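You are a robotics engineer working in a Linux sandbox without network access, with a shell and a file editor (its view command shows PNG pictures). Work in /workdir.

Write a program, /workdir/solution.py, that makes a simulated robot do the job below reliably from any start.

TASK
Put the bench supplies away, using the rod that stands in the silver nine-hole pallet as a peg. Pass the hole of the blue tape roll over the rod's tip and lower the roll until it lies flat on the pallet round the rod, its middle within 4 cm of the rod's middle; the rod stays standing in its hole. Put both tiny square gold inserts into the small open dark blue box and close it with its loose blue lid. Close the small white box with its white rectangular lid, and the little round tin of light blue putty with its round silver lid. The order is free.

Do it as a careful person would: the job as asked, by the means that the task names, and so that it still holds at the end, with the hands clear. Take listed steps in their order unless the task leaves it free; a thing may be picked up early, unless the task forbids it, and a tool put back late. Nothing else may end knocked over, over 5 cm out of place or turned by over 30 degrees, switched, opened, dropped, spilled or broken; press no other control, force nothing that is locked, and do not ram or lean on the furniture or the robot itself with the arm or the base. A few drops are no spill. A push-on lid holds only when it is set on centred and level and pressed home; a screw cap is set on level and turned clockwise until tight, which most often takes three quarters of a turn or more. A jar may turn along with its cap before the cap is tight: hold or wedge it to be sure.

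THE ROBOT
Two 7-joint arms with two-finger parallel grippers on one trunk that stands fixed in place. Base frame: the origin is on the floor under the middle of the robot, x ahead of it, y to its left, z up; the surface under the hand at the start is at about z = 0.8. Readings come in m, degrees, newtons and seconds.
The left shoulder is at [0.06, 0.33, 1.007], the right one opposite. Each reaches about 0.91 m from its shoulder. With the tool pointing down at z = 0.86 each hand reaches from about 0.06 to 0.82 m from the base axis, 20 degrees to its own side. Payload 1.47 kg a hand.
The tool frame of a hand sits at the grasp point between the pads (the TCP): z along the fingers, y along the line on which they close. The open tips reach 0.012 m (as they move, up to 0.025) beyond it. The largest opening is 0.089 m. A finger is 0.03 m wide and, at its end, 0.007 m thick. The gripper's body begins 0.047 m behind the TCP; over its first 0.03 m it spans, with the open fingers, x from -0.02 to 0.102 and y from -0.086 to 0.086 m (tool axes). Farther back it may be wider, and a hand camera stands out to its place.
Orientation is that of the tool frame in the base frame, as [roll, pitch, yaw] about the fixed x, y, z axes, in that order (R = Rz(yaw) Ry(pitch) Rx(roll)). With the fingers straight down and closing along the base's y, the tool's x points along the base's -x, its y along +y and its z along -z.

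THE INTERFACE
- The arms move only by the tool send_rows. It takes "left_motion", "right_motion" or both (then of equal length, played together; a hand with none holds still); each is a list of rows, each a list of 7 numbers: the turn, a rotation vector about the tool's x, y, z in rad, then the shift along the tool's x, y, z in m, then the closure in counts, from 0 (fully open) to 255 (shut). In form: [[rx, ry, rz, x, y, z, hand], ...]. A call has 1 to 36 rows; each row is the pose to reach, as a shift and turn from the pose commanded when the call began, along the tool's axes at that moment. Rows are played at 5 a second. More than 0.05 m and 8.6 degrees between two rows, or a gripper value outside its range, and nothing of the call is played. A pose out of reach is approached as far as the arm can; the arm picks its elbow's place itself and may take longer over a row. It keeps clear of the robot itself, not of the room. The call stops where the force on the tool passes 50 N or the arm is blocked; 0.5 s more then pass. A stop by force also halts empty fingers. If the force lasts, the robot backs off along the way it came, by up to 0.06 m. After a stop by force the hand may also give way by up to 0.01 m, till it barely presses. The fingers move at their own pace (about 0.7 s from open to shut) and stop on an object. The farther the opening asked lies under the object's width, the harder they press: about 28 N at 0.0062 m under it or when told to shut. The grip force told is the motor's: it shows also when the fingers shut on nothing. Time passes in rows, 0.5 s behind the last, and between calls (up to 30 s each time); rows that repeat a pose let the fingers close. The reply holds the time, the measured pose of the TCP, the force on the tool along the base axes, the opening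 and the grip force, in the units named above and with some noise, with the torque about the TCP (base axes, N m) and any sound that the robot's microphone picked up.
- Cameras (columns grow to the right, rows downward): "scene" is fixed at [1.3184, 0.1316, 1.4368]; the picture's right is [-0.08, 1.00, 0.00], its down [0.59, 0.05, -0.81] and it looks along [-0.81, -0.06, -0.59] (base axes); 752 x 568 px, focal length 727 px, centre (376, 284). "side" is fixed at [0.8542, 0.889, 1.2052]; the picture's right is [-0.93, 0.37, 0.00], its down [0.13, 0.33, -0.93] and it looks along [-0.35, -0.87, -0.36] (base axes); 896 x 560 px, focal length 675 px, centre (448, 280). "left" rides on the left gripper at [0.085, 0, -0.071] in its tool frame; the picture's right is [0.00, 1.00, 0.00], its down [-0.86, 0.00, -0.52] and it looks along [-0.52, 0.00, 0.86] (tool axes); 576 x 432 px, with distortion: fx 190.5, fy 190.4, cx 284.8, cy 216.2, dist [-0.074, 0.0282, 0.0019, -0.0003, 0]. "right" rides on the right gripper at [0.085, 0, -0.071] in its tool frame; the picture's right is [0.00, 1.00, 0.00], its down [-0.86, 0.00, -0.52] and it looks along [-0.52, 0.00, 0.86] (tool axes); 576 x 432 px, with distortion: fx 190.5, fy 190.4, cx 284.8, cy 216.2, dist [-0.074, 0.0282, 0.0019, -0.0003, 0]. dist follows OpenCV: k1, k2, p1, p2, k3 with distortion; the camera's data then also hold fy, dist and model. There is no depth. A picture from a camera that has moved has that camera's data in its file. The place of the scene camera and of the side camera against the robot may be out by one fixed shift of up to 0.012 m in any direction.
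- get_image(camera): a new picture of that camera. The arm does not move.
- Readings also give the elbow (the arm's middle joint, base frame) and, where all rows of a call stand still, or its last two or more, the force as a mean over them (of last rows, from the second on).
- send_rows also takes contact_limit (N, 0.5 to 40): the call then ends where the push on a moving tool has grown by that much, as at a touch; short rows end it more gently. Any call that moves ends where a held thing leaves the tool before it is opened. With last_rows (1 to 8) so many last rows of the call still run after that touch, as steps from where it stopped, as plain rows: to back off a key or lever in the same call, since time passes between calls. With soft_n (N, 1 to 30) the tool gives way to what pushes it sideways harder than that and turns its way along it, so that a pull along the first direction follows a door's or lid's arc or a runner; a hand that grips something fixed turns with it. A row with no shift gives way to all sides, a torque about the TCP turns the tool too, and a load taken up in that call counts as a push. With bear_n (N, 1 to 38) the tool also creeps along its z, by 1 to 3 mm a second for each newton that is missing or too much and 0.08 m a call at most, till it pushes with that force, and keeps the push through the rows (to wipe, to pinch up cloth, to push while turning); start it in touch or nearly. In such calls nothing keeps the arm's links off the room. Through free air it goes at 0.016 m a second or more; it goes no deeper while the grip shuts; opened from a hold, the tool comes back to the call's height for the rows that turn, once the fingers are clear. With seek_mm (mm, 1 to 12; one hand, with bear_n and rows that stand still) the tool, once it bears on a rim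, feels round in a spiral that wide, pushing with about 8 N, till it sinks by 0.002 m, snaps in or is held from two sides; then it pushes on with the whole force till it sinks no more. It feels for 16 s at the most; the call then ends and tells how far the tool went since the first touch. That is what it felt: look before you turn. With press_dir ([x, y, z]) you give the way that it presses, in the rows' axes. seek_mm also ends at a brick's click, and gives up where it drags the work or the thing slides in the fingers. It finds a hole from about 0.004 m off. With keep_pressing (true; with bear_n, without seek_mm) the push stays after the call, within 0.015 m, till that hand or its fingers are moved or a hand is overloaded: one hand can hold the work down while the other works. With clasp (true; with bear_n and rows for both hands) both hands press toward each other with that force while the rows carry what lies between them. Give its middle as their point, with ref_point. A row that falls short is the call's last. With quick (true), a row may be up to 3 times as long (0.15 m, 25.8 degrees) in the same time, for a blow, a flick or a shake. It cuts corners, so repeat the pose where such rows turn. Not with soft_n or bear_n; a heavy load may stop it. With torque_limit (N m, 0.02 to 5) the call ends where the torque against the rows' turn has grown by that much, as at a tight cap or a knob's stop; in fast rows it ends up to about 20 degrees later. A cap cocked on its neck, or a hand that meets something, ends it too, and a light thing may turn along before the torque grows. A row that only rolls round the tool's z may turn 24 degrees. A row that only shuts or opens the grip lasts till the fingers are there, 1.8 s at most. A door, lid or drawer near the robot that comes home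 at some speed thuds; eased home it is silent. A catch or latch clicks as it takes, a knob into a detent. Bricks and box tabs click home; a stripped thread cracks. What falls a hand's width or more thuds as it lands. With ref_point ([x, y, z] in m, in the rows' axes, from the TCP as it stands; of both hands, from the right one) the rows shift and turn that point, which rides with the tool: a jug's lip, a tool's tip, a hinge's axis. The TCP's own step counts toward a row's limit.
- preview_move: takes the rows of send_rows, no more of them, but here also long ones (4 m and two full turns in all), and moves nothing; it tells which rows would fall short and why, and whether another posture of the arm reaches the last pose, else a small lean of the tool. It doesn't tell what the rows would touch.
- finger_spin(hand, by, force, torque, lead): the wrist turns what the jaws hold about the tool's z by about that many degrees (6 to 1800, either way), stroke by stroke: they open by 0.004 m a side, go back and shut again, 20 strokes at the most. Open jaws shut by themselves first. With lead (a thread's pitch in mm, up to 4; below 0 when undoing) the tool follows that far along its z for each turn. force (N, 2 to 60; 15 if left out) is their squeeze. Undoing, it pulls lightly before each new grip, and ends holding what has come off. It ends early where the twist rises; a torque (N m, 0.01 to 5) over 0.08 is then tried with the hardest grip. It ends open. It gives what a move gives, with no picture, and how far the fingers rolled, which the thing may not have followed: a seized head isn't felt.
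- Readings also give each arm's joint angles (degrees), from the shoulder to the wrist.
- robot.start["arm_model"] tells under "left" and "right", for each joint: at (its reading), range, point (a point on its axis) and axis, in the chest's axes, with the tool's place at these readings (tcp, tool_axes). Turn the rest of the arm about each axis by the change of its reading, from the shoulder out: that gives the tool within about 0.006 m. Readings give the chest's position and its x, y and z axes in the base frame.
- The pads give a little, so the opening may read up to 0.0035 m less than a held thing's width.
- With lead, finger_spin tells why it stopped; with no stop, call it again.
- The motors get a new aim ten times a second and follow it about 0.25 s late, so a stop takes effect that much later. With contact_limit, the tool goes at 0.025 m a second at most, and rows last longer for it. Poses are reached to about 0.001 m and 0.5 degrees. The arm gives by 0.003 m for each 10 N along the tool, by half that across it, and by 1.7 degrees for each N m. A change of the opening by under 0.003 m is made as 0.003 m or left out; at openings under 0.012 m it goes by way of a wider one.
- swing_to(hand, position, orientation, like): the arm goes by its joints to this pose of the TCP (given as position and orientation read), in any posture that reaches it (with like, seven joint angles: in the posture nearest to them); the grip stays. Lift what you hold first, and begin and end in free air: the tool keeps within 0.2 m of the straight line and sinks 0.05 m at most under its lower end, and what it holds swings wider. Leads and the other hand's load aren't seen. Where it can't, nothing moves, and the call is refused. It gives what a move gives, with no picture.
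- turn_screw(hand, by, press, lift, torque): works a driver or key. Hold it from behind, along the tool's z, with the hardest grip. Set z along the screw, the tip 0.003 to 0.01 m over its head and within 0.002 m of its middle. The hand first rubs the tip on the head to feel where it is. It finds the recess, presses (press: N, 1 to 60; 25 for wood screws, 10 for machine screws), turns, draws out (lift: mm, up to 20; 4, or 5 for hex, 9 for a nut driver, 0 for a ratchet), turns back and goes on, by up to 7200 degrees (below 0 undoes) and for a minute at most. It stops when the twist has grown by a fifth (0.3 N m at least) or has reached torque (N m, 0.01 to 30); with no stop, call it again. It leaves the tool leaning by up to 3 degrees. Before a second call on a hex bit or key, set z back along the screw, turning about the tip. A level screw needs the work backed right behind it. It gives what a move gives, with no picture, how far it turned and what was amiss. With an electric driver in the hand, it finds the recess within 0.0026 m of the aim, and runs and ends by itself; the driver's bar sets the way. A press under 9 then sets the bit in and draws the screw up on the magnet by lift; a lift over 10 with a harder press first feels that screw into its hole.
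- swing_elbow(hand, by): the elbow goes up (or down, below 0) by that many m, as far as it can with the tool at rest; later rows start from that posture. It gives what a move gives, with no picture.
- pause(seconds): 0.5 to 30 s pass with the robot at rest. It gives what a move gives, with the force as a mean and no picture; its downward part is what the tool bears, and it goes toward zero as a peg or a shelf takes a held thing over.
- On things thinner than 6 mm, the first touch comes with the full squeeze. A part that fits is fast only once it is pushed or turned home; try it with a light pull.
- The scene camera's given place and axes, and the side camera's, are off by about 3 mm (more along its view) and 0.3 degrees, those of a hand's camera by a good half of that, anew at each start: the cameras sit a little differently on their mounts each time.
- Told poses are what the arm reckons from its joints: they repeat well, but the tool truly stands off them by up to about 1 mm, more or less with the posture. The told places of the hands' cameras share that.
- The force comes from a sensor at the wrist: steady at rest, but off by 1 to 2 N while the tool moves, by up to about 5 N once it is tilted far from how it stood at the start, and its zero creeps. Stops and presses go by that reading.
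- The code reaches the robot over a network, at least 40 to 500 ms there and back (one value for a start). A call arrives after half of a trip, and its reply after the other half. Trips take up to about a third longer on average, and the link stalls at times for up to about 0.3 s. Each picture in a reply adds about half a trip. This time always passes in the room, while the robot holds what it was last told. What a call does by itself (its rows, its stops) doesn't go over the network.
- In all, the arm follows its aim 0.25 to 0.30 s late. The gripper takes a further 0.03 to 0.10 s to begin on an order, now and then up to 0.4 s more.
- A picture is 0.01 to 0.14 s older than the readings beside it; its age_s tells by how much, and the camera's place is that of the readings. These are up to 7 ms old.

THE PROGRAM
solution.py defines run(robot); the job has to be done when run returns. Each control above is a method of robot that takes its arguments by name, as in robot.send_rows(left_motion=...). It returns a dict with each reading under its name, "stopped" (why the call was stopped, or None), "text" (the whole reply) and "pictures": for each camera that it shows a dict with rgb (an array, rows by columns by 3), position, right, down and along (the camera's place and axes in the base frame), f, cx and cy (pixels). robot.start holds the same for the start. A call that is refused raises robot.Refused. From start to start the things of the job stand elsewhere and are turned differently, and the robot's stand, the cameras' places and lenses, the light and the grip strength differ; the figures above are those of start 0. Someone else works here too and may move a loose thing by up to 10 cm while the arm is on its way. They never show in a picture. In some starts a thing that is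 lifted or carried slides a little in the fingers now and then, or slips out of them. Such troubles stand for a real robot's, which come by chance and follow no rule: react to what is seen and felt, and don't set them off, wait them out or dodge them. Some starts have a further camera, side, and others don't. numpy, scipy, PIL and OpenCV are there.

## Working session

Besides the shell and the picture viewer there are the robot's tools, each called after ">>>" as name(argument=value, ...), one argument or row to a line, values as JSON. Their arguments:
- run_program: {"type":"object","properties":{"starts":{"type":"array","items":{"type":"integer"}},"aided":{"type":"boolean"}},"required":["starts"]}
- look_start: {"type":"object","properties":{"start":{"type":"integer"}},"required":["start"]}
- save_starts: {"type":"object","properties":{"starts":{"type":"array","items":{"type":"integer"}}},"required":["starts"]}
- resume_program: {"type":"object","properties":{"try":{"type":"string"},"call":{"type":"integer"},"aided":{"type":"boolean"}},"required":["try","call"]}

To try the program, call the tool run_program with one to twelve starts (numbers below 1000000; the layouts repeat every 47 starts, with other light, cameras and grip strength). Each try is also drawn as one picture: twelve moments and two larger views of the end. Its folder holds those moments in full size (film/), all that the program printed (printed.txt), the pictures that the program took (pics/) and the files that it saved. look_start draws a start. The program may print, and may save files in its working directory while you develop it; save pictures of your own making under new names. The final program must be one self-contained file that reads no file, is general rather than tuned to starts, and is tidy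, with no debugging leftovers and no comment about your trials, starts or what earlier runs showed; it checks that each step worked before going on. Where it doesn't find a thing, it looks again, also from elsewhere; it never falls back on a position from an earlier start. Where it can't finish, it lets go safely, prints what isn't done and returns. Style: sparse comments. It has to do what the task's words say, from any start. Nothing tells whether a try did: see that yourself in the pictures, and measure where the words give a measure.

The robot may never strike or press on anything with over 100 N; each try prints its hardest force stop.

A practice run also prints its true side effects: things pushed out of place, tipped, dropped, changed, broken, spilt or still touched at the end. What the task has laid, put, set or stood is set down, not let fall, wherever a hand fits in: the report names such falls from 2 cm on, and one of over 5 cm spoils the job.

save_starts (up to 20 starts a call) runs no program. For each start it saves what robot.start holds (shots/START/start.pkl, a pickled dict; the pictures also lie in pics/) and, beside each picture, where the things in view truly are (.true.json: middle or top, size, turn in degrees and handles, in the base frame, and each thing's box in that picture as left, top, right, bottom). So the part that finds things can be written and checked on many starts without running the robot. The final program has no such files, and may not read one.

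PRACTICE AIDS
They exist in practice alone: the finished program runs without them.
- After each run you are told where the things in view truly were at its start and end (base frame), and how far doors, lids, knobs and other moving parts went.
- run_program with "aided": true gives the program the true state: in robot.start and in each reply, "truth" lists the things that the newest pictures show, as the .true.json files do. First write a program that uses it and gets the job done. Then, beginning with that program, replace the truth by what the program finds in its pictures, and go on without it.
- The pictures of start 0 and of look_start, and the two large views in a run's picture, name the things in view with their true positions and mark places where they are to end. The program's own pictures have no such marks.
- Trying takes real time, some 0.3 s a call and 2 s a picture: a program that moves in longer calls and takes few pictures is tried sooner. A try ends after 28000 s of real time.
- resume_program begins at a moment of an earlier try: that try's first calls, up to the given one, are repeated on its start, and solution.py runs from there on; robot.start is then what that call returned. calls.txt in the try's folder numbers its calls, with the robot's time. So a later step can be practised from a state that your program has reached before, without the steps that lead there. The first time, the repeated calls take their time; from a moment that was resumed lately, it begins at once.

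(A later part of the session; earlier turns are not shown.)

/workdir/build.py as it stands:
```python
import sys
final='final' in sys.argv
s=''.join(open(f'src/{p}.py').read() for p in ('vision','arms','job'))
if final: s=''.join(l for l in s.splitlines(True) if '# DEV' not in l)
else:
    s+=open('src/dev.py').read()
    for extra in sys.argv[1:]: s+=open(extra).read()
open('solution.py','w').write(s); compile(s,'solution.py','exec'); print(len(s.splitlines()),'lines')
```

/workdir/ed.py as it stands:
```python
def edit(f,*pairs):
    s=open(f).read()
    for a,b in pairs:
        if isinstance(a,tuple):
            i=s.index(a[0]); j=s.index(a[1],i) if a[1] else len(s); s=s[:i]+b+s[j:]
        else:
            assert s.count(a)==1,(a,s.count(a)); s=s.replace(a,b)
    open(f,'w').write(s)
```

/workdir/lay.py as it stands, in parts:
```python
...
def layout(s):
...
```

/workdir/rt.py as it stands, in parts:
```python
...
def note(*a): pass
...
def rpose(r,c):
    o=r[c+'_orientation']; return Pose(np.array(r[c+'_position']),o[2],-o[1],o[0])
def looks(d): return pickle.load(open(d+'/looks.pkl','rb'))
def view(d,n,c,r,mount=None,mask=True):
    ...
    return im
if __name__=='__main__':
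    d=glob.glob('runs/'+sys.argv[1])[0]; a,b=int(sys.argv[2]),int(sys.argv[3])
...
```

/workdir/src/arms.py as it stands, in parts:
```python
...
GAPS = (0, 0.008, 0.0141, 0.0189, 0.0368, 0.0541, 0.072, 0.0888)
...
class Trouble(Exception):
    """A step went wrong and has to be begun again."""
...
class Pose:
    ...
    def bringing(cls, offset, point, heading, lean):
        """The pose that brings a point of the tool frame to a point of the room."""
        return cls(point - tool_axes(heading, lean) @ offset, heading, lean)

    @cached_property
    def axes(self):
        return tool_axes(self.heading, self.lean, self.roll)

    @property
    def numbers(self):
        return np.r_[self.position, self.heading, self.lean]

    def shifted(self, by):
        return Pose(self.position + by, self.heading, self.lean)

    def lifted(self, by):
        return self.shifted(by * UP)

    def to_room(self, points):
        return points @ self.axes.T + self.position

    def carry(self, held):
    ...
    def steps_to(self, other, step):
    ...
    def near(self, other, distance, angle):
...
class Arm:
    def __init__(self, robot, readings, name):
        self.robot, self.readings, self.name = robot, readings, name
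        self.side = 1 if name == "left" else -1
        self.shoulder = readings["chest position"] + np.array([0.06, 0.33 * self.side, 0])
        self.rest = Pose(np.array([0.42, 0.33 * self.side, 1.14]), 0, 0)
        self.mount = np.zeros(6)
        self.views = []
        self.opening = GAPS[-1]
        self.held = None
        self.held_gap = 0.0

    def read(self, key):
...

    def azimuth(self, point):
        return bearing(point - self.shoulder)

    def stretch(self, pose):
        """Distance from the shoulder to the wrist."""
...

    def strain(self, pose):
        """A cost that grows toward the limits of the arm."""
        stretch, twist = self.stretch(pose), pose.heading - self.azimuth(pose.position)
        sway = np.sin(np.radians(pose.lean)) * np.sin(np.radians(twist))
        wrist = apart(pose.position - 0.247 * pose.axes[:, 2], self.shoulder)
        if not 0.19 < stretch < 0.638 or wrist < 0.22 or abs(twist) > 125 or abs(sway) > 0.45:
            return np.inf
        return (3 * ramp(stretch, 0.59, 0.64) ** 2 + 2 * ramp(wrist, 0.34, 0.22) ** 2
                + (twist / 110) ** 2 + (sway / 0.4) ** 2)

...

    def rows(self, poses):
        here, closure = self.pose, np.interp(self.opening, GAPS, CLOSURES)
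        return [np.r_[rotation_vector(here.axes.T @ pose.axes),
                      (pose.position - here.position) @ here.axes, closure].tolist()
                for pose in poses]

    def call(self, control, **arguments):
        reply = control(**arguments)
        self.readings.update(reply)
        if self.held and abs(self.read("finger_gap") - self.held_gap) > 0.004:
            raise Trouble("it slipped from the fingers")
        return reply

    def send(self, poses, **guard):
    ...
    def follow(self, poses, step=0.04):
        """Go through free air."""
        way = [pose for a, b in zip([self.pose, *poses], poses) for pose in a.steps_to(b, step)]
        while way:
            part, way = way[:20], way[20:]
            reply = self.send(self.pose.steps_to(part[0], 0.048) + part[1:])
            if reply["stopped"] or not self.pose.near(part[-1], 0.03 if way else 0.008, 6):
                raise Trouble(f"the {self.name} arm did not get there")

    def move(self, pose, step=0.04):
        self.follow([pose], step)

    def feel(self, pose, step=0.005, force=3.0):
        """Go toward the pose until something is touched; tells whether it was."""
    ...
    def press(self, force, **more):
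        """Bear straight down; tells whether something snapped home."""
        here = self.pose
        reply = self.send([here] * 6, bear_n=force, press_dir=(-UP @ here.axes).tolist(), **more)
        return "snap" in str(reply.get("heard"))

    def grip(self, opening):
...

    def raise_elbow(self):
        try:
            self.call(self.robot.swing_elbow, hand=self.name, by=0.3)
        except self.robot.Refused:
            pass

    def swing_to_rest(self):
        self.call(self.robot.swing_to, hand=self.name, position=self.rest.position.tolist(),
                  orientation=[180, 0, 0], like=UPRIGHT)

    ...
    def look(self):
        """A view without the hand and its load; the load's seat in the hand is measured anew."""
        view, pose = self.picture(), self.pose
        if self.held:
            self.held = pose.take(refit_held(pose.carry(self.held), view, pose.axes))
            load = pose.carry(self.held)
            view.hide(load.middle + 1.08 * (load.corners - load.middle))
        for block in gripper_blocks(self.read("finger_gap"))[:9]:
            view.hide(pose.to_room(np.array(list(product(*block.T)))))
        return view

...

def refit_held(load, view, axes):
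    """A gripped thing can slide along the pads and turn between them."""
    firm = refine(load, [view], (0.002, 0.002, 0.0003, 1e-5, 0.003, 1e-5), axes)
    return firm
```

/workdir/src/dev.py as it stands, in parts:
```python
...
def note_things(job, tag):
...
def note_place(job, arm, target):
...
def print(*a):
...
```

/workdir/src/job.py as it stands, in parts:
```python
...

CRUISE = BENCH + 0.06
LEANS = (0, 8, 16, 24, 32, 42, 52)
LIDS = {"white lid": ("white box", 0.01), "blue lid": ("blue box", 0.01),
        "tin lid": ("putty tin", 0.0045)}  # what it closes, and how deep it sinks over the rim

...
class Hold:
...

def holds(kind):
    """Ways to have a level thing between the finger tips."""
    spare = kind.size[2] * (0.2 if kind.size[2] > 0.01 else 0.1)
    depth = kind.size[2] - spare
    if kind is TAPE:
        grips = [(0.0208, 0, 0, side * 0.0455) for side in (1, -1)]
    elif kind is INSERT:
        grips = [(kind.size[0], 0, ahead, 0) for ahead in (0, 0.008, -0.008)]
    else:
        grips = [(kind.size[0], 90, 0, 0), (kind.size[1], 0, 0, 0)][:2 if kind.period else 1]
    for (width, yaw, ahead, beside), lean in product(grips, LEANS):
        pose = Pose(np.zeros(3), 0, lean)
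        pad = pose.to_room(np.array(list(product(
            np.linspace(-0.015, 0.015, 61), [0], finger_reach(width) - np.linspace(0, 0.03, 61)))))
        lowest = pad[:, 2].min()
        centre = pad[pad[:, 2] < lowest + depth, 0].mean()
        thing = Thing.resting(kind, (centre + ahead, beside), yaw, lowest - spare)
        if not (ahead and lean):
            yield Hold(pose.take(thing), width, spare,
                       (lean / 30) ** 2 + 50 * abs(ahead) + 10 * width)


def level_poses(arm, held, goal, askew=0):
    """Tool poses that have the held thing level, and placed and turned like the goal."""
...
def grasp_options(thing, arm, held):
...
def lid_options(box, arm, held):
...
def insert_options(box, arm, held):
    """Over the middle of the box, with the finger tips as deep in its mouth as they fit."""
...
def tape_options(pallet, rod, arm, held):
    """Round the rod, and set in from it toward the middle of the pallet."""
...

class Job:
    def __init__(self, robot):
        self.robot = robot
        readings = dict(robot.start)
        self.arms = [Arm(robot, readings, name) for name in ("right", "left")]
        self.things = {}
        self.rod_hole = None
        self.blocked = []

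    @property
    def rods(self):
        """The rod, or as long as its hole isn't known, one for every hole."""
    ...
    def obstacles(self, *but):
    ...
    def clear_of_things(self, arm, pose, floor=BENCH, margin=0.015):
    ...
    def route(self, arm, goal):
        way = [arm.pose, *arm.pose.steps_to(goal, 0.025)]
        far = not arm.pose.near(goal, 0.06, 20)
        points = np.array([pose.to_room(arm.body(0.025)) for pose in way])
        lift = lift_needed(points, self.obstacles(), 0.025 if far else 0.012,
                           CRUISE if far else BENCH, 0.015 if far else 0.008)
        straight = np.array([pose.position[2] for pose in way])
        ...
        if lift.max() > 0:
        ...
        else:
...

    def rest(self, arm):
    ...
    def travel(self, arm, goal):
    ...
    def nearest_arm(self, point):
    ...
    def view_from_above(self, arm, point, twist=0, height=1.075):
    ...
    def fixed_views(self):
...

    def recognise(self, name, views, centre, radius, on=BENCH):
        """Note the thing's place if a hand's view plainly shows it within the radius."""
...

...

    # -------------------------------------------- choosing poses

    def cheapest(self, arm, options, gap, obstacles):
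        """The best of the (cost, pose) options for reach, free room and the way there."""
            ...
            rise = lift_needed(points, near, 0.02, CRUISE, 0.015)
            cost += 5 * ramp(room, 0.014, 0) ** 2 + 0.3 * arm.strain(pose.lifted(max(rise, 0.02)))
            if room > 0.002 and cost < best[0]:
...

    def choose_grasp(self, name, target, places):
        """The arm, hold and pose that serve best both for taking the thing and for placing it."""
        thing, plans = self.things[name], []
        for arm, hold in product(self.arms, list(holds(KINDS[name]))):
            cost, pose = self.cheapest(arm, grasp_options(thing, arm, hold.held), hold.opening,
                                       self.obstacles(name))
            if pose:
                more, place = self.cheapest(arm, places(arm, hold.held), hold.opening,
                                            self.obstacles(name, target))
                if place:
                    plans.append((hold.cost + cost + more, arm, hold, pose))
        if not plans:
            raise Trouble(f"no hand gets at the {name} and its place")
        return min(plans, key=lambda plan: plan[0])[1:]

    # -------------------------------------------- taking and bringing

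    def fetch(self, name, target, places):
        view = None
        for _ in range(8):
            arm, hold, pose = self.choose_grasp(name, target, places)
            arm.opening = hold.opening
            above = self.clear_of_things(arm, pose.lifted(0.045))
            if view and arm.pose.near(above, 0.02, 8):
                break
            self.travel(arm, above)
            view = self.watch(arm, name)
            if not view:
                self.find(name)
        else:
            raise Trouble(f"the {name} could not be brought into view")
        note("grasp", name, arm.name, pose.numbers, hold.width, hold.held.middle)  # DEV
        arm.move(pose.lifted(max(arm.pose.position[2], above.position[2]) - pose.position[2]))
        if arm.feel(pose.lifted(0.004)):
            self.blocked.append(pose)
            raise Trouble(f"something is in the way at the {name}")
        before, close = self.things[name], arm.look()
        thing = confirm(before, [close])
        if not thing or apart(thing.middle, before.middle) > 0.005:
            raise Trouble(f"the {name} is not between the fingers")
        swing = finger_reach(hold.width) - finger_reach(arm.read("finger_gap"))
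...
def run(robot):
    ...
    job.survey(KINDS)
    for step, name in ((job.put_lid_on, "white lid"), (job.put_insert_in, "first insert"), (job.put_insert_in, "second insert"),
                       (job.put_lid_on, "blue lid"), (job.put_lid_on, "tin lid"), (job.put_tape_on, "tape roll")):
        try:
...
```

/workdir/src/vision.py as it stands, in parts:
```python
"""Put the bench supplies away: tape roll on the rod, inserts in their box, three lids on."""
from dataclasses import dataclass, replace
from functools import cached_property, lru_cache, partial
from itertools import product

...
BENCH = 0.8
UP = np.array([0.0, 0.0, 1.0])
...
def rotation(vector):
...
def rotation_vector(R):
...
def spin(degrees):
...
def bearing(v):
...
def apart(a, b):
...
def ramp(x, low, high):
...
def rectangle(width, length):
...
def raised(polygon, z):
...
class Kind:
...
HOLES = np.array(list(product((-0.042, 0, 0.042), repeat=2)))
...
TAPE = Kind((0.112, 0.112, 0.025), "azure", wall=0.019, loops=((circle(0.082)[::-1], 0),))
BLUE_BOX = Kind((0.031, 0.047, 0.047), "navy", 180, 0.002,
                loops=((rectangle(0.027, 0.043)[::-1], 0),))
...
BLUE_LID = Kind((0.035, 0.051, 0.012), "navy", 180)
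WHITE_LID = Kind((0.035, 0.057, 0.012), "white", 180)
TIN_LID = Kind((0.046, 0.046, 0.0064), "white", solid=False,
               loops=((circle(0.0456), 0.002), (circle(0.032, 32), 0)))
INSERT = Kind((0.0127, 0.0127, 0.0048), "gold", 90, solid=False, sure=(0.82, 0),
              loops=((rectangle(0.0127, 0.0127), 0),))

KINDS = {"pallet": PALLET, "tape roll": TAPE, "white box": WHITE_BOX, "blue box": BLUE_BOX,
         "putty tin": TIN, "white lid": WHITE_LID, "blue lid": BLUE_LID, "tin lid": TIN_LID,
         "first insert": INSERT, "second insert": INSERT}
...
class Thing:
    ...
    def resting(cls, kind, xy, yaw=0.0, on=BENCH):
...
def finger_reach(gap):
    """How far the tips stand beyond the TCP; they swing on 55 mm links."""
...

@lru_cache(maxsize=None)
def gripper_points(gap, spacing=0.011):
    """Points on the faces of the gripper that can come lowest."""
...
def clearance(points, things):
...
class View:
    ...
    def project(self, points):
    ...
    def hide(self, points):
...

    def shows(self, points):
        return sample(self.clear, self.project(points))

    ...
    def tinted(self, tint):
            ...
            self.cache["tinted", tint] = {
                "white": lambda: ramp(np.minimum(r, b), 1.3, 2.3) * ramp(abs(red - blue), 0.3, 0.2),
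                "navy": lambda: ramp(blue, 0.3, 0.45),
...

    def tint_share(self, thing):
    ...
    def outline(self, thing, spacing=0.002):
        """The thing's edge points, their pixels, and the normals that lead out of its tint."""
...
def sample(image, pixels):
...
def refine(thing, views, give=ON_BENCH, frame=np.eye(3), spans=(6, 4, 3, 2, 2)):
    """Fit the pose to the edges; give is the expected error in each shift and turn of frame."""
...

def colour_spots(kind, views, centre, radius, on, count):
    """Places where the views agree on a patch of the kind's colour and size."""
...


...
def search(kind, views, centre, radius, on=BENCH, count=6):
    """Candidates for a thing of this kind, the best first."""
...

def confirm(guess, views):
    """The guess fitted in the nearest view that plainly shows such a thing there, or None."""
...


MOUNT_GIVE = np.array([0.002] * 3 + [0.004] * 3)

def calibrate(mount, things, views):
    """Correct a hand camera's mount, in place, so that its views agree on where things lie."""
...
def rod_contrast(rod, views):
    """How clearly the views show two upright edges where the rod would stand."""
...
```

View /workdir/v/a.png

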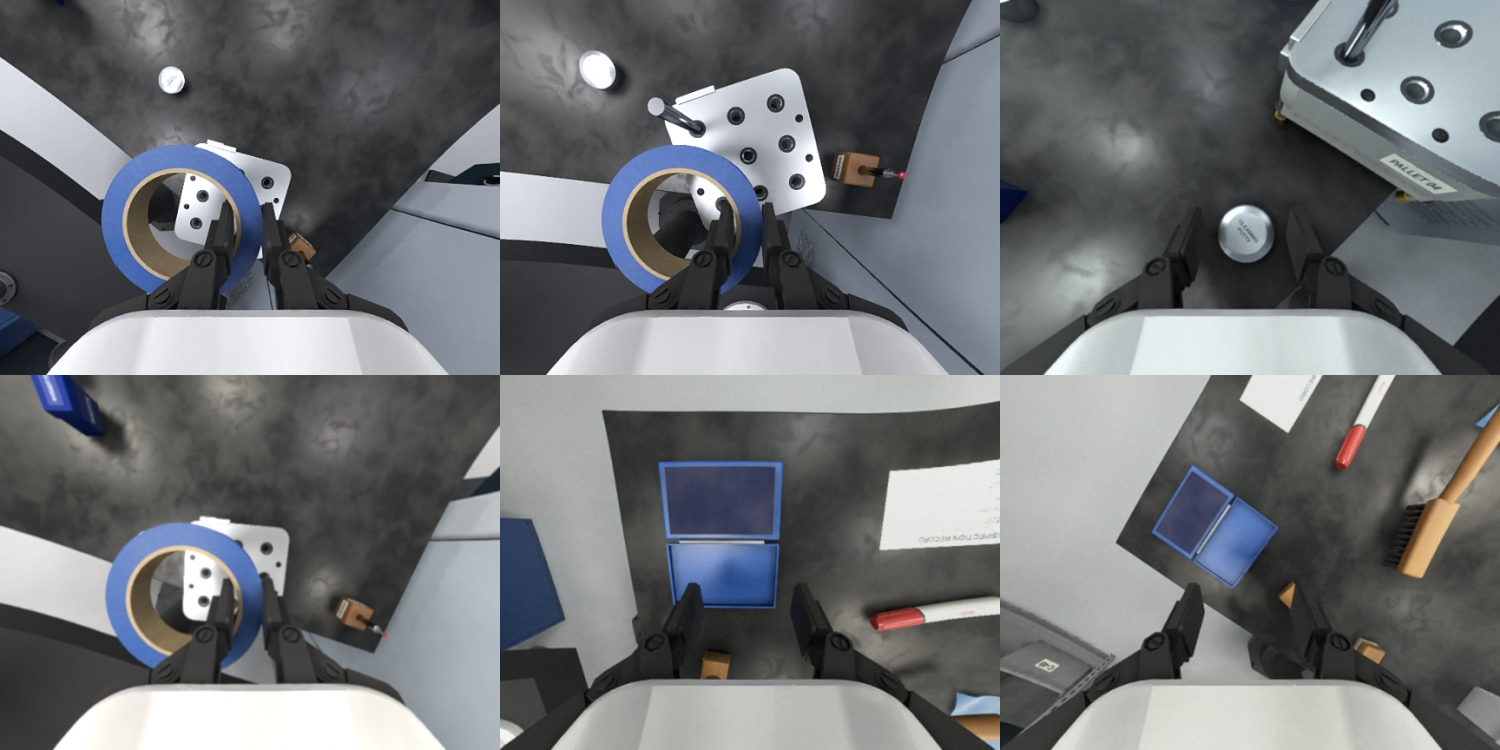

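```bash
cd /workdir && cat >> rt.py <<'E'
class Fake:
    class Refused(Exception): pass
    def __init__(s,k): s.start=pickle.load(open(f'shots/{k}/start.pkl','rb'))
def survey_views(d): 
    L=looks(d); n=int([l for l in open(d+'/notes.txt') if 'survey' in l][0].split()[0])
    return [view(d,*x) for x in L if x[0]<=n]
E
python3 - <<'E'
from rt import *
np.set_printoptions(precision=3)
V=survey_views('runs/009_start23'); V=V[:2]+V[4:]; H=V[2:]
print(colour_spots(BLUE_LID,V,(0.6,0.08),0.7,BENCH,12)[:,:2].tolist().__repr__()[:0],colour_spots(BLUE_LID,V,(0.6,0.08),0.7,BENCH,12)[:,:2].T)
for g in search(BLUE_LID,V,(0.6,0.08),0.7,count=12): print(g.middle,'%.2f'%g.match,['%.2f@%.2f'%(f.match,apart(v.eye,f.middle)) for v in H for f in [confirm(g,[v])] if f])
j=Job(Fake(23))
for n in KINDS: j.recognise(n,V,(0.6,0.08),0.7)
j.rod_hole=HOLES[np.argmax([rod_contrast(r,V) for r in j.rods])]
t=j.things['second insert']; print(t.middle,t.yaw,j.things['pallet'].middle,j.things['pallet'].yaw)
arm=j.arms[1]; out=[]
for h in holds(INSERT):
    for c,p in grasp_options(t,arm,h.held):
        out.append((clearance(p.to_room(gripper_points(round(h.opening,3))),j.obstacles('second insert')),arm.strain(p),c,p.heading,p.lean,h.held.middle[0],arm.stretch(p)))
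print(np.array(sorted(out)[::-1][:6])); print(np.array(sorted(o for o in out if o[1]<99)[::-1][:6]))
E
```

```text
 [[ 0.779  0.467  0.542  0.542  0.473  0.734 -0.079 -0.073  0.827]
 [ 0.259  0.274  0.688  0.646  0.649 -0.2    0.124  0.229 -0.23 ]]
[0.54  0.67  0.806] 0.75 ['0.63@0.74', '0.73@0.43', '1.00@0.57']
[0.469 0.274 0.806] 0.70 ['0.86@0.36', '1.00@0.20', '0.99@0.04', '1.00@0.27', '0.94@0.19', '0.82@0.19']
[0.54  0.664 0.806] 0.62 ['0.61@0.74', '0.73@0.43', '1.00@0.57']
[0.475 0.661 0.806] 0.51 ['0.62@0.45', '0.86@0.43']
[0.777 0.261 0.806] 0.47 ['0.84@0.38', '0.61@0.31']
[ 0.742 -0.214  0.806] 0.30 []
[-0.083  0.142  0.806] 0.28 []
[-0.067  0.217  0.806] 0.27 []
[ 0.827 -0.238  0.806] 0.23 []
[0.72  0.107 0.802] 56.06109360186308 [0.723 0.015 0.834] 0.832151455592898
[[  0.006   2.117   1.96   84.061   0.     -0.008   0.622]
 [  0.006   1.758   1.96  -95.939   0.      0.008   0.622]
 [  0.003   2.263   1.96   84.061   0.      0.      0.624]
 [  0.003   1.885   1.96  -95.939   0.      0.      0.624]
 [  0.001     inf   1.96  -95.939  52.     -0.014   0.606]
 [  0.      1.502   1.96  -95.939   8.     -0.005   0.617]]
[[   0.006    2.117    1.96    84.061    0.      -0.008    0.622]
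 [   0.006    1.758    1.96   -95.939    0.       0.008    0.622]
 [   0.003    2.263    1.96    84.061    0.       0.       0.624]
 [   0.003    1.885    1.96   -95.939    0.       0.       0.624]
 [   0.       1.502    1.96   -95.939    8.      -0.005    0.617]
 [  -0.       2.109    0.49  -109.939    0.       0.008    0.624]]
```

```bash
cd /workdir && cat > elb.py <<'E'
from rt import *
np.set_printoptions(precision=2)
for d in sorted(glob.glob('runs/'+sys.argv[1]+'_*')):
    A=pickle.load(open(d+'/all.pkl','rb'))[3:]
    h='right'; sh=np.array([0.06,-0.33,1.007]); o=[]
    for n,r in A:
        p=rpose(r,h); w=p.position-0.247*p.axes[:,2]-sh; u=np.cross(UP,w); u/=np.linalg.norm(u)
        o.append((r[h+'_elbow'][1],(r[h+'_elbow']-sh)@u,n,*p.numbers,np.hypot(*w[:2])))
    o=np.array(o); print(d[5:],'swivel',o[:,1].min().round(2),o[:,1].max().round(2),'worst',o[o[:,0].argmin()])
E
python3 elb.py 009
```

```text
009_start1 swivel -0.04 0.08 worst [-0.33 -0.   78.    0.42 -0.33  1.14  0.1   0.2   0.36]
009_start23 swivel -0.02 0.01 worst [ -0.33  -0.   145.     0.42  -0.33   1.14   0.1    0.5    0.36]
009_start3 swivel -0.03 0.0 worst [-0.33 -0.   19.    0.42 -0.33  1.14 -0.1  -0.    0.36]
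009_start6 swivel -0.01 0.03 worst [ -0.34   0.02 171.     0.43  -0.22   0.94  16.5   20.     0.3 ]
009_start8 swivel -0.02 0.03 worst [ -0.38  -0.02 160.     0.42  -0.26   1.08 -19.9   11.6    0.32]
```

```bash
cd /workdir && python3 - <<'E'
from ed import edit
edit('src/vision.py',
(("def confirm(guess, views):","MOUNT_GIVE"),'''def confirm(guess, views, share=0.3):
    """The guess fitted in the nearest view that plainly shows that share of it, or None."""
    for view in sorted(views, key=lambda view: np.linalg.norm(view.eye - guess.middle)):
        if view.on_hand and apart(view.eye, guess.middle) < 0.33:
            fitted = refine(guess, [view])
            shown = sample(view.clear, view.outline(fitted)[1])
            edges, tint = guess.kind.sure
            if (shown.sum() > share * min(len(shown), 130)
                    and fitted.match > edges and view.tint_share(fitted) >= tint):
                return fitted
    return None


def gold_inside(box, view):
    """The share of the box's floor that shows gold."""
    half = np.array(box.kind.size) / 2 - 0.004
    floor = np.array(list(product(*np.linspace(-half[:2], half[:2], 20).T, [0.002 - half[2]])))
    pixels = view.project(floor @ box.axes.T + box.middle)
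    red, _, blue = sample(cv2.GaussianBlur(view.image, (0, 0), 1.2), pixels).T
    return np.mean(red > 0.9 * blue + 0.02)


'''),
('TIN_LID = Kind((0.046, 0.046, 0.0064), "white", solid=False,','TIN_LID = Kind((0.046, 0.046, 0.0064), "white", solid=False, sure=(0.56, 0.1),'),
("rectangle(0.0127, 0.0127), 0)","rectangle(0.0124, 0.0124), 0)"),
("ramp(np.minimum(r, b), 1.3, 2.3)","ramp(np.minimum(r, b), 1.2, 2.2)"),
('''    def shows(self''','''    def hide_thing(self, thing):
        corners = thing.middle + 1.08 * (thing.corners - thing.middle)
        if not thing.kind.wall:
            return self.hide(corners)
        inner = (thing.corners - thing.middle) @ thing.axes * [0.62, 0.62, 1]
        rims = np.r_[corners, inner @ thing.axes.T + thing.middle].reshape(4, -1, 3)
        for k in range(rims.shape[1]):
            self.hide(np.r_[rims[:, k - 1], rims[:, k]])

    def shows(self'''),
('''def colour_spots(''','''def refit_held(load, view, axes):
    """A gripped thing can slide along the pads and turn between them."""
    sag = 0.05 if load.kind is TAPE else 1e-5
    firm = refine(load, [view], (0.002, 0.002, 0.0003 + sag / 20, sag, 0.003, 1e-5), axes)
    shift = np.linalg.norm(firm.middle - load.middle)
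    if firm.match > max(load.kind.sure[0], load.match - 0.15) and shift < 0.0015 + sag / 10:
        return firm
    fits = []
    for drop, turn in product((0, 0.004, 0.008, -0.004), (0, 0.2, -0.2, 0.4, -0.4)):
        guess = Thing(load.kind, load.middle - drop * UP, rotation(turn * axes[:, 1]) @ load.axes)
        fit = refine(guess, [view], (0.004, 0.002, 0.003, sag, 0.1, 1e-5), axes)
        fits.append((fit.match - 3 * abs(drop) - 0.25 * abs(fit.axes[2] - load.axes[2]).sum(), fit))
    best = max(fits, key=lambda pair: pair[0])[1]
    note("   refit", firm.match, shift, "->", best.match, (best.middle - load.middle) @ axes, np.degrees(rotation_vector(best.axes @ load.axes.T) @ axes))  # DEV
    return best if best.match > load.kind.sure[0] else replace(load, match=0.0)


def colour_spots('''))
edit('src/arms.py',
(("\n\ndef refit_held",None),""),
("""            load = pose.carry(self.held)
            view.hide(load.middle + 1.08 * (load.corners - load.middle))
""","""            view.hide_thing(pose.carry(self.held))
"""),
("        self.held_gap = 0.0\n",""),
("""        if self.held and abs(self.read("finger_gap") - self.held_gap) > 0.004:""","""        if self.held and not self.gripping:"""),
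("""    def azimuth(""","""    @property
    def gripping(self):
        return self.opening == 0 and self.read("finger_gap") > 0.003

    def azimuth("""),
(("    def strain(","    def rows("),'''    def strain(self, pose, limit=0.638):
        """A cost that grows toward the limits of the arm."""
        stretch, twist = self.stretch(pose), pose.heading - self.azimuth(pose.position)
        sway = np.sin(np.radians(pose.lean)) * np.sin(np.radians(twist))
        wrist = apart(pose.position - 0.247 * pose.axes[:, 2], self.shoulder)
        if not 0.19 < stretch < limit or wrist < 0.22 or abs(twist) > 125 or abs(sway) > 0.45:
            return np.inf
        return (3 * ramp(stretch, 0.59, 0.64) ** 2 + 2 * ramp(wrist, 0.34, 0.22) ** 2
                + (twist / 110) ** 2 + (sway / 0.4) ** 2)

'''),
(("        while way:","    def move("),'''        while way:
            part, way = way[:20], way[20:]
            reply = self.send(self.pose.steps_to(part[0], 0.048) + part[1:])
            if not (way or reply["stopped"] or self.pose.near(part[-1], 0.003, 2)):
                reply = self.send(self.pose.steps_to(part[-1], step))
            if reply["stopped"] or not self.pose.near(part[-1], 0.04 if way else 0.015, 6):
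                raise Trouble(f"the {self.name} arm did not get there")

'''),
(("    def raise_elbow","    def swing_to_rest"),'''    def keep_elbow_up(self):
        elbow = (self.read("elbow") - self.shoulder) @ spin(self.azimuth(self.pose.position))
        if self.side * elbow[1] > 0.07:
            note("elbow", elbow)  # DEV
            with suppress(self.robot.Refused):
                self.call(self.robot.swing_elbow, hand=self.name, by=0.1)

'''),
("""        return "snap" in str(reply.get("heard"))
""","""        push = max(self.read("wrist_force")[2], 0)
        eased = self.send([self.pose.lifted(0.0003 * push)])
        return "snap" in f"{reply.get('heard')} {eased.get('heard')}"
"""))
edit('src/vision.py',("from dataclasses","from contextlib import suppress\nfrom dataclasses"))
edit('src/job.py',
(("    def recognise(","    # -------------------------------------------- choosing"),'''    def recognise(self, name, views, centre, radius, levels=(BENCH,)):
        """Note the thing's place if a hand's view plainly shows it within the radius."""
        kind = KINDS[name]
        guesses = [guess for on in levels for guess in search(kind, views, centre, radius, on)]
        for guess in sorted(guesses, key=lambda guess: -guess.match)[:8]:
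            found = confirm(guess, views, 0.8)
            if found and not any(mistakable(found, thing) for thing in self.obstacles(name)):
                self.things[name] = found
                return True
        return False

    def levels(self, name):
        """Heights of what a fallen thing may lie on."""
        if name not in self.carried:
            return [BENCH]
        return sorted({BENCH, BENCH + 0.022} | {
            round(thing.top, 3) for other, thing in self.things.items()
            if other != name and apart(thing.middle, self.carried[name]) < 0.12})

    def survey(self):
        for arm in self.arms:
            self.rest(arm)
        views = self.fixed_views()
        if self.area is None:
            first = views + [arm.look() for arm in self.arms]
            guesses = [guess.middle for kind in KINDS.values() if kind is not INSERT
                       for guess in search(kind, first, (0.45, 0), 0.75, count=3)[:1]]
            self.area = spin(np.clip(bearing(np.median(guesses or [UP], axis=0)), -50, 50))
        spots = (SURVEY + next(self.survey_shifts)) @ self.area[:2, :2].T
        for arm in self.arms:
            arm.opening = GAPS[-1]
            mine = [spot for spot in spots if self.nearest_arm(spot) is arm]
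            views += [self.view_from_above(arm, spot) for spot in mine]
            if mine:
                middle = (np.mean(mine, axis=0) + 0.45 * self.area[:2, 0]) / 2
                views += [self.view_from_above(arm, middle, twist) for twist in (70, -70)]
        for name in KINDS:
            if name not in self.things and name not in self.put_away:
                self.recognise(name, views, 0.6 * self.area[:, 0], 0.7, self.levels(name))
        marks = [thing for thing in self.things.values() if thing.bottom < BENCH + 0.002]
        for arm in self.arms:
            calibrate(arm.mount, marks, [view for view in views if view.mount is arm.mount])
        for name, thing in self.things.items():
            self.things[name] = confirm(thing, views, 0.8) or thing
        self.known_bench += [thing.middle[:2] for thing in self.things.values()]
        if "pallet" in self.things and self.rod_hole is None:
            self.rod_hole = HOLES[np.argmax([rod_contrast(rod, views) for rod in self.rods])]
        note_things(self, "survey")  # DEV

    def notice(self, view, wanted):
        """Bring the things in view up to date; tells whether the wanted one is among them."""
        missed = []
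        for name, thing in self.things.items():
            close = apart(thing.middle, view.eye) < 0.2 and view.shows(thing.corners).mean() > 0.8
            if close or name == wanted:
                found = confirm(thing, [view])
                self.things[name] = found or thing
                if not found:
                    missed.append(name)
        for name in list(missed):
            thing = self.things[name]
            if self.recognise(name, [view], thing.middle, 0.13, [thing.bottom]):
                note("moved", name, apart(thing.middle, self.things[name].middle))  # DEV
                missed.remove(name)
        return wanted not in missed

    def watch(self, arm, name):
        """Look until the thing is seen to lie still; tells whether it was."""
        for _ in range(6):
            before = self.things[name]
            if not self.notice(arm.look(), name):
                note("unseen", name)  # DEV
                return False
            if apart(before.middle, self.things[name].middle) < 0.003:
                return True
        return False

    def look_around(self, name, arm):
        """Look for a thing from several sides of the place where it was last."""
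        place, views = self.things[name].middle, []
        for twist in (0, 60, -60):
            views.append(self.view_from_above(arm, place, twist, 1.04))
            if name not in self.carried and self.notice(views[-1], name):
                return
        if not self.recognise(name, views, place, 0.25, self.levels(name)):
            del self.things[name]
            raise Trouble(f"the {name} is not to be seen")
        note("refound", name, self.things[name].middle, self.things[name].match)  # DEV

    def find(self, *names):
        if not all(name in self.things for name in names):
            self.survey()
        for name in names:
            if name not in self.things:
                raise Trouble(f"the {name} was not found")

'''),
("""        self.blocked = []
""","""        self.area = None
        self.survey_shifts = cycle(np.array([(0, 0), (0.1, 0.12), (-0.05, -0.04), (0.14, 0)]))
        self.known_bench = []
        self.blocked = []
        self.carried = {}  # where each thing that has been in a hand left it
        self.put_away = set()
"""),
("""class Job:""",'''SURVEY = np.array([(0.5, -0.3), (0.7, -0.3), (0.7, -0.07), (0.7, 0.16), (0.5, 0.16), (0.5, -0.07)])


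def mistakable(found, known):
    """Whether a sighting is rather a part of a known thing, or lies inside the blue box."""
    if found.kind is INSERT and known.kind is BLUE_BOX:
        return apart(found.middle, known.middle) < 0.02
    return (found.kind.tint == known.kind.tint and known.top > found.bottom + 0.003
            and apart(found.middle, known.middle) < 0.4 * (found.kind.size[0] + known.kind.size[0]))


class Job:'''),
("""        way = [arm.pose, *arm.pose.steps_to""","""        arm.keep_elbow_up()
        way = [arm.pose, *arm.pose.steps_to"""),
("0.3 * arm.strain(pose.lifted(max(rise, 0.02)))","0.3 * arm.strain(pose.lifted(max(rise, 0.02)), 0.655)"),
(("    def choose_grasp(",None),'''    def choose_grasp(self, name, target, places):
        """The arm, hold and pose that serve best both for taking the thing and for placing it."""
        thing, grasps, best = self.things[name], [], (np.inf, None)
        for arm, hold in product(self.arms, holds(KINDS[name])):
            cost, pose = self.cheapest(arm, grasp_options(thing, arm, hold.held), hold.opening,
                                       self.obstacles(name))
            grasps.append((cost + hold.cost, arm, hold, pose))
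        for cost, arm, hold, pose in sorted(grasps, key=lambda grasp: grasp[0]):
            if cost >= best[0]:
                break
            cost += self.cheapest(arm, places(arm, hold.held), hold.width + RELEASE,
                                  self.obstacles(name, target))[0]
            if cost < best[0]:
                best = (cost, (arm, hold, pose))
        return best[1]

    def bench_options(self, toward, arm, held):
        """Free places on the bench, the nearer to a point the better."""
        hull = cv2.convexHull(np.float32(self.known_bench))
        grid = np.mgrid[-0.2:0.21:0.04, -0.2:0.21:0.04].reshape(2, -1).T + toward[:2]
        free = [spot for spot in raised(grid, BENCH)
                if cv2.pointPolygonTest(hull, spot[:2], True) > 0.02
                and all(apart(spot, thing.middle) > 0.7 * (thing.kind.size[1] + held.kind.size[1])
                        for thing in self.things.values())]
        return [(20 * apart(spot, toward), pose)
                for spot in sorted(free, key=lambda spot: apart(spot, toward))[:8]
                for pose in level_poses(arm, held, Thing.resting(held.kind, spot, arm.azimuth(spot)))]

    # -------------------------------------------- taking and bringing

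    def fetch(self, name, target, places):
        """Take the thing with a hand that can also place it, if need be by way of the other."""
        seen = False
        for _ in range(8):
            grasp = self.choose_grasp(name, target, places)
            if not grasp:
                self.hand_across(name, target)
                seen = False
                continue
            arm, hold, pose = grasp
            arm.opening = hold.opening
            height = 0.045 if arm.stretch(pose.lifted(0.045)) < 0.635 else 0.025
            above = self.clear_of_things(arm, pose.lifted(height))
            if seen and arm.pose.near(above, 0.02, 8):
                note("grasp", name, arm.name, pose.numbers, hold.width, hold.held.middle)  # DEV
                self.route(arm, above)
                self.take(name, arm, hold, pose)
                return arm
            self.travel(arm, above)
            seen = self.watch(arm, name)
            if not seen:
                self.look_around(name, arm)
        raise Trouble(f"the {name} could not be brought into view")

    def hand_across(self, name, target):
        ends = [self.things[end].middle for end in (name, target or name)]
        if self.nearest_arm(ends[0]) is self.nearest_arm(ends[1]):
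            raise Trouble(f"no hand gets at the {name} and its place")
        between = np.array([0.5, 0.05 * self.nearest_arm(ends[1]).side])
        self.set_down(name, self.fetch(name, None, partial(self.bench_options, between)), between)

    def take(self, name, arm, hold, pose):
        if arm.feel(pose.lifted(0.004)):
            self.blocked.append(pose)
            raise Trouble(f"something is in the way at the {name}")
        before = self.things[name]
        thing = refine(before, [arm.look()])
        note("   close", thing.match, thing.middle - before.middle)  # DEV
        if thing.match < 0.45 or apart(thing.middle, before.middle) > 0.005:
            raise Trouble(f"the {name} is not between the fingers")
        swing = finger_reach(hold.width) - finger_reach(arm.read("finger_gap"))
        height = hold.spare + swing * np.cos(np.radians(pose.lean))
        pose = pose.shifted((thing.middle - before.middle) * [0.5, 0.5, 0])
        if arm.feel(pose.lifted(-height - 0.004), 0.001, 2.5):
            note("   touch", arm.pose.position[2] + height - pose.position[2])  # DEV
            pose = pose.lifted(arm.pose.position[2] + height - pose.position[2])
        arm.move(pose, 0.002)
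        arm.grip(0)
        note("   gap", arm.read("finger_gap"), "mount", arm.mount)  # DEV
        if not -0.004 < arm.read("finger_gap") - hold.width < 0.006:
            self.blocked.append(pose)
            raise Trouble(f"the fingers did not get the {name}")
        ahead = arm.pose.take(self.things.pop(name)).middle[0]
        arm.held = replace(hold.held, middle=np.array([ahead, *hold.held.middle[1:]]))

    def bring(self, arm, target, places, lookout):
        """Carry the load near its place; gives the pose for that as the target is seen now."""
        seen = False
        for _ in range(8):
            _, pose = self.cheapest(arm, places(arm, arm.held), arm.read("finger_gap") + RELEASE,
                                    self.obstacles(target))
            if not pose:
                raise Trouble(f"this hold does not get at the {target}")
            stand = self.clear_of_things(arm, pose.shifted(spin(pose.heading) @ lookout))
            if seen and arm.pose.near(stand, 0.015, 8):
                note("place", target, pose.numbers, "held", arm.held.middle, arm.held.match)  # DEV
                note_place(self, arm, target)  # DEV
                return pose
            self.travel(arm, stand)
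            seen = self.watch(arm, target)
            if not seen:
                self.look_around(target, arm)
        raise Trouble(f"the {target} could not be brought into view")

    def let_go(self, name, arm):
        self.things[name] = arm.pose.carry(arm.held)
        self.carried[name] = self.things[name].middle
        self.withdraw(arm)

    def withdraw(self, arm):
        if arm.gripping:
            arm.grip(min(arm.read("finger_gap") + RELEASE, GAPS[-1]))
        arm.move(self.clear_of_things(arm, arm.pose.lifted(0.015), CRUISE), 0.015)

    def set_down(self, name, arm, toward):
        for _ in range(3):
            _, pose = self.cheapest(arm, self.bench_options(toward, arm, arm.held),
                                    arm.read("finger_gap") + RELEASE, self.obstacles())
            if not pose:
                break
            self.travel(arm, self.clear_of_things(arm, pose, CRUISE))
            if not arm.feel(pose.lifted(0.01)):
                break
            self.blocked.append(pose)
        arm.feel(arm.pose.lifted(BENCH - 0.01 - arm.pose.carry(arm.held).bottom), 0.0015)
        self.let_go(name, arm)
        laid = self.things[name]
        self.things[name] = Thing.resting(laid.kind, laid.middle, laid.yaw)

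    def recover(self, name):
        """Leave both hands empty and clear, and know where the thing is."""
        for arm in self.arms:
            if arm.held and arm.gripping:
                with suppress(Trouble, self.robot.Refused):
                    self.set_down(name, arm, arm.pose.position)
            if arm.held and not arm.gripping:
                load, arm.held = arm.pose.carry(arm.held), None
                self.things[name] = Thing.resting(load.kind, load.middle, load.yaw)
                self.carried[name] = load.middle
                arm.move(arm.pose.lifted(0.03))
                arm.opening = GAPS[-1]
                self.look_around(name, arm)
            elif not arm.held and not arm.pose.near(arm.rest, 0.02, 10):
                self.withdraw(arm)

    # -------------------------------------------- the steps

    def put_lid_on(self, name):
        target, depth = LIDS[name]

        def places(arm, held):
            return lid_options(self.things[target], arm, held)

        self.find(name, target)
        arm = self.fetch(name, target, places)
        for _ in range(4):
            on_rim = self.bring(arm, target, places, (-0.045, 0, 0.02))
            if not arm.held.match:
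                raise Trouble(f"the {name} has shifted in the fingers")
            self.route(arm, self.clear_of_things(arm, on_rim.lifted(0.02)))
            if self.seat(arm, on_rim, depth):
                del self.things[target]
                self.put_away |= {name, target}
                return self.let_go(name, arm)
            arm.move(arm.pose.lifted(depth + 0.012), 0.005)
        raise Trouble(f"the {name} does not go on")

    def seat(self, arm, on_rim, depth):
        """Lower the lid, feel for the fit if it meets the rim, and press it home."""
        def sunk():
            return on_rim.position[2] - arm.pose.position[2]

        if arm.feel(on_rim.lifted(0.005)) or not arm.feel(on_rim.lifted(-depth - 0.004), 0.001):
            note("lid missed", sunk())  # DEV
            return False
        note("lid sunk", sunk())  # DEV
        if sunk() < 0.4 * depth and arm.press(14, seek_mm=3):
            note("home by seek", sunk())  # DEV
            return True
        return sunk() > 0.4 * depth and any(arm.press(force) for force in (12, 19, 27))

    def put_insert_in(self, name):
        def places(arm, held):
            return insert_options(self.things["blue box"], arm, held)

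        self.find(name, "blue box")
        arm = self.fetch(name, "blue box", places)
        for _ in range(4):
            pose = self.bring(arm, "blue box", places, (-0.015, 0, 0.025))
            self.route(arm, self.clear_of_things(arm, pose.lifted(0.02)))
            arm.feel(pose, 0.002, 2.5)
            box = refine(self.things["blue box"], [arm.look()])
            note("insert", arm.pose.position[2] - pose.position[2], arm.pose.to_room(arm.held.middle) - box.middle, box.match)  # DEV
            if (box.match > 0.5 and arm.pose.near(pose, 0.004, 3)
                    and apart(box.middle, arm.pose.to_room(arm.held.middle)) < 0.004):
                break
            arm.move(arm.pose.lifted(0.025), 0.01)
        else:
            raise Trouble(f"the {name} could not be brought over the box")
        self.let_go(name, arm)
        del self.things[name]
        view = self.view_from_above(arm, box.middle, height=1.0)
        self.notice(view, "blue box")
        note("gold", gold_inside(self.things["blue box"], view))  # DEV
        if self.recognise(name, [view], box.middle, 0.15):
            raise Trouble(f"the {name} lies beside the box")
        self.put_away.add(name)

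    def put_tape_on(self, name):
        def places(arm, held):
            return tape_options(self.things["pallet"], self.rods[0], arm, held)

        self.find(name, "pallet")
        if not self.tape_lies_right():
            arm = self.fetch(name, "pallet", places)
            for _ in range(3):
                pose = self.bring(arm, "pallet", places, (-0.04, 0, 0.095))
                self.route(arm, pose.lifted(0.092))
                if not arm.feel(pose.lifted(0.015)) and arm.feel(pose.lifted(-0.01), 0.0015):
                    break
                note("tape missed", arm.pose.position[2] - pose.position[2])  # DEV
                arm.move(pose.lifted(0.095), 0.015)
            else:
                raise Trouble(f"the {name} does not go over the rod")
            note("tape", arm.pose.position[2] - pose.position[2])  # DEV
            self.let_go(name, arm)
            pallet = self.things["pallet"]
            self.things[name] = Thing.resting(TAPE, self.things[name].middle, on=pallet.top)
            if not self.notice(self.view_from_above(arm, self.things[name].middle), name):
                self.look_around(name, arm)
        if not self.tape_lies_right():
            raise Trouble(f"the {name} does not lie round the rod")
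        self.put_away.add(name)

    def tape_lies_right(self):
        tape, pallet = self.things["tape roll"], self.things["pallet"]
        return (abs(tape.bottom - pallet.top) < 0.005
                and apart(tape.middle, self.rods[0].middle) < 0.037)

    def attempt(self, step, name):
        try:
            step(name)
            note("DONE", name)  # DEV
        except (Trouble, self.robot.Refused) as trouble:
            print(f"{name}: {trouble}")
            with suppress(Trouble, self.robot.Refused):
                self.recover(name)


def run(robot):
    job = Job(robot)
    inserts = {"first insert", "second insert"}
    steps = {"white lid": job.put_lid_on, "tin lid": job.put_lid_on,
             "first insert": job.put_insert_in, "second insert": job.put_insert_in,
             "blue lid": job.put_lid_on, "tape roll": job.put_tape_on}
    for _, name, _ in product(range(3), steps, range(3)):
        if name not in job.put_away and (name != "blue lid" or inserts <= job.put_away):
            job.attempt(steps[name], name)
    for arm in job.arms:
        with suppress(Trouble, robot.Refused):
            job.rest(arm)
    left = [name for name in steps if name not in job.put_away]
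    print("Not done: " + ", ".join(left) if left else "All is put away.")
'''),
("CRUISE = BENCH + 0.06\n","CRUISE = BENCH + 0.06\nRELEASE = 0.009\n"),
("def holds(kind):","@lru_cache(maxsize=None)\ndef holds(kind):"),
("""    for (width, yaw, ahead, beside), lean in product(grips, LEANS):""","""    ways = []
    for (width, yaw, ahead, beside), lean in product(grips, LEANS):"""),
("""            yield Hold(pose.take(thing), width, spare,
                       (lean / 30) ** 2 + 50 * abs(ahead) + 10 * width)
""","""            cost = (lean / 30) ** 2 + 50 * abs(ahead) + 10 * width
            ways.append(Hold(pose.take(thing), width, spare, cost))
    return ways
"""))
edit('src/vision.py',("from itertools import product","from itertools import cycle, product"))
edit('src/arms.py',("        self.views = []\n",""))
E
cat > plan_test.py <<'E'
from rt import *
from lay import layout
import time
def make(s):
    T=layout(s); j=Job(Fake(s)); M={'tape':'tape roll','tin':'putty tin'}
    for a in j.arms: a.readings[a.name+'_position']=a.rest.position
    for n,ts in T.items():
        for i,t in enumerate(ts):
            m=('first insert','second insert')[i] if n=='insert' else M.get(n,n)
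            if m in KINDS: j.things[m]=Thing.resting(KINDS[m],t['centre'],t['yaw'])
    p=j.things['pallet']; j.things['pallet']=replace(p,middle=p.middle+p.axes@[0,0.005,0]); j.rod_hole=HOLES[0]
    return j
def plans(j):
    P=lambda f,*t:(lambda a,h:f(*[j.things[x] for x in t],*([j.rods[0]] if f is tape_options else []),a,h))
    return [(n,LIDS[n][0],P(lid_options,LIDS[n][0])) for n in LIDS]+[(n,'blue box',P(insert_options,'blue box')) for n in('first insert','second insert')]+[('tape roll','pallet',P(tape_options,'pallet'))]
if __name__=='__main__':
  for s in range(31):
    j=make(s); o=[]; t0=time.time()
    for n,t,pl in plans(j):
        if n not in j.things or t not in j.things: o.append('?'); continue
        g=j.choose_grasp(n,t,pl)
        if not g: o.append('NONE '+n); continue
        a,h,p=g; c,q=j.cheapest(a,pl(a,h.held),h.width+RELEASE,j.obstacles(n,t))
        r=min(clearance(p.to_room(gripper_points(round(h.opening,3))),j.obstacles(n)),clearance(q.to_room(gripper_points(round(h.width+RELEASE,3))),j.obstacles(n,t)))
        o.append('%s%d/%d'%(a.name[0],p.lean+.5,q.lean+.5)+(' r%d'%(r*1000) if r<0.012 else ''))
    print(s,'%.0fs'%(time.time()-t0),*o,sep=' | ')
E
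python3 build.py && python3 plan_test.py
```

```text
1346 lines
0 | 0s | l0/0 | l0/0 | l0/0 | l8/0 r10 | l24/0 | r24/24 r11
1 | 1s | l0/0 | l0/0 | r0/0 | l8/0 | l8/0 | r24/24
2 | 0s | l0/0 | l0/0 | r0/0 | l16/16 | r16/16 | r32/32
3 | 1s | l0/0 | l0/0 | ? | l8/0 | l8/0 | r32/32
4 | 0s | l0/0 | l0/0 | l0/0 | l16/0 | l8/0 | r24/24
5 | 1s | l0/0 | l0/0 | ? | l0/32 r10 | l0/32 | r24/24
6 | 1s | l0/0 | l0/0 | r32/32 | l32/16 | l16/16 | r24/24 r10
7 | 1s | l0/0 | l0/0 | r0/0 | l16/8 | l8/0 | r24/24 r11
8 | 1s | l0/0 | l8/8 | l0/0 | l16/16 | l16/16 | r24/24 r9
9 | 1s | l0/0 | l0/0 | l0/0 | l8/0 | l8/0 | l24/24
10 | 1s | r0/0 | r0/0 | r0/0 | r16/0 | r8/0 | r24/24
11 | 1s | l0/0 | l0/0 | r0/0 | l16/8 | l8/0 | r32/32 r9
12 | 1s | l0/0 | l0/0 | r0/0 | l16/24 | l0/24 | r24/24 r11
13 | 1s | l8/8 | l0/0 | r0/0 | l8/0 | l16/0 | r24/24
14 | 1s | l0/0 | l0/0 | l0/0 | l32/24 | l16/24 | r32/32
15 | 1s | l0/0 | l0/0 | r0/0 | l24/8 | l8/0 | r24/24 r7
16 | 1s | l0/0 | l0/0 | l0/0 | l24/0 | l16/0 | r24/24
17 | 1s | l0/0 | l16/16 | l32/32 | l8/16 | l32/16 r10 | l32/32
18 | 1s | r0/0 | l0/0 | r8/8 | l16/24 | l0/24 | r24/24
19 | 1s | l0/0 | l0/0 | l0/0 | l16/0 | l8/0 | r24/24 r11
20 | 1s | l0/0 | l8/8 | ? | l0/24 | l16/16 | r24/24
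21 | 1s | l0/0 | l0/0 | r0/0 | l8/0 r11 | l8/0 | r24/24
22 | 1s | l0/0 | l0/0 | l0/0 | l16/16 | l0/24 | r24/24 r10
23 | 1s | l0/0 | l16/16 | l0/0 | l0/32 r4 | l32/24 r11 | r24/24
24 | 1s | l0/0 | l8/8 | r0/0 | l8/8 | l24/8 | r24/24
25 | 1s | l0/0 | l0/0 | r0/0 | l8/0 | l8/0 | l24/24
26 | 1s | l0/0 | l0/0 | r0/0 | l16/16 | l16/16 | r24/24
27 | 1s | l0/0 | l8/8 r9 | l0/0 | l8/0 | l16/16 | r24/24
28 | 1s | l0/0 | l0/0 | l0/0 | l0/0 r9 | l8/0 | r24/24 r10
29 | 2s | l0/0 | l0/0 | l0/0 | l8/0 | r24/16 r6 | r24/24 r10
30 | 1s | r0/0 | r0/0 | r0/0 | r0/32 | r16/32 | r24/24 r11
```

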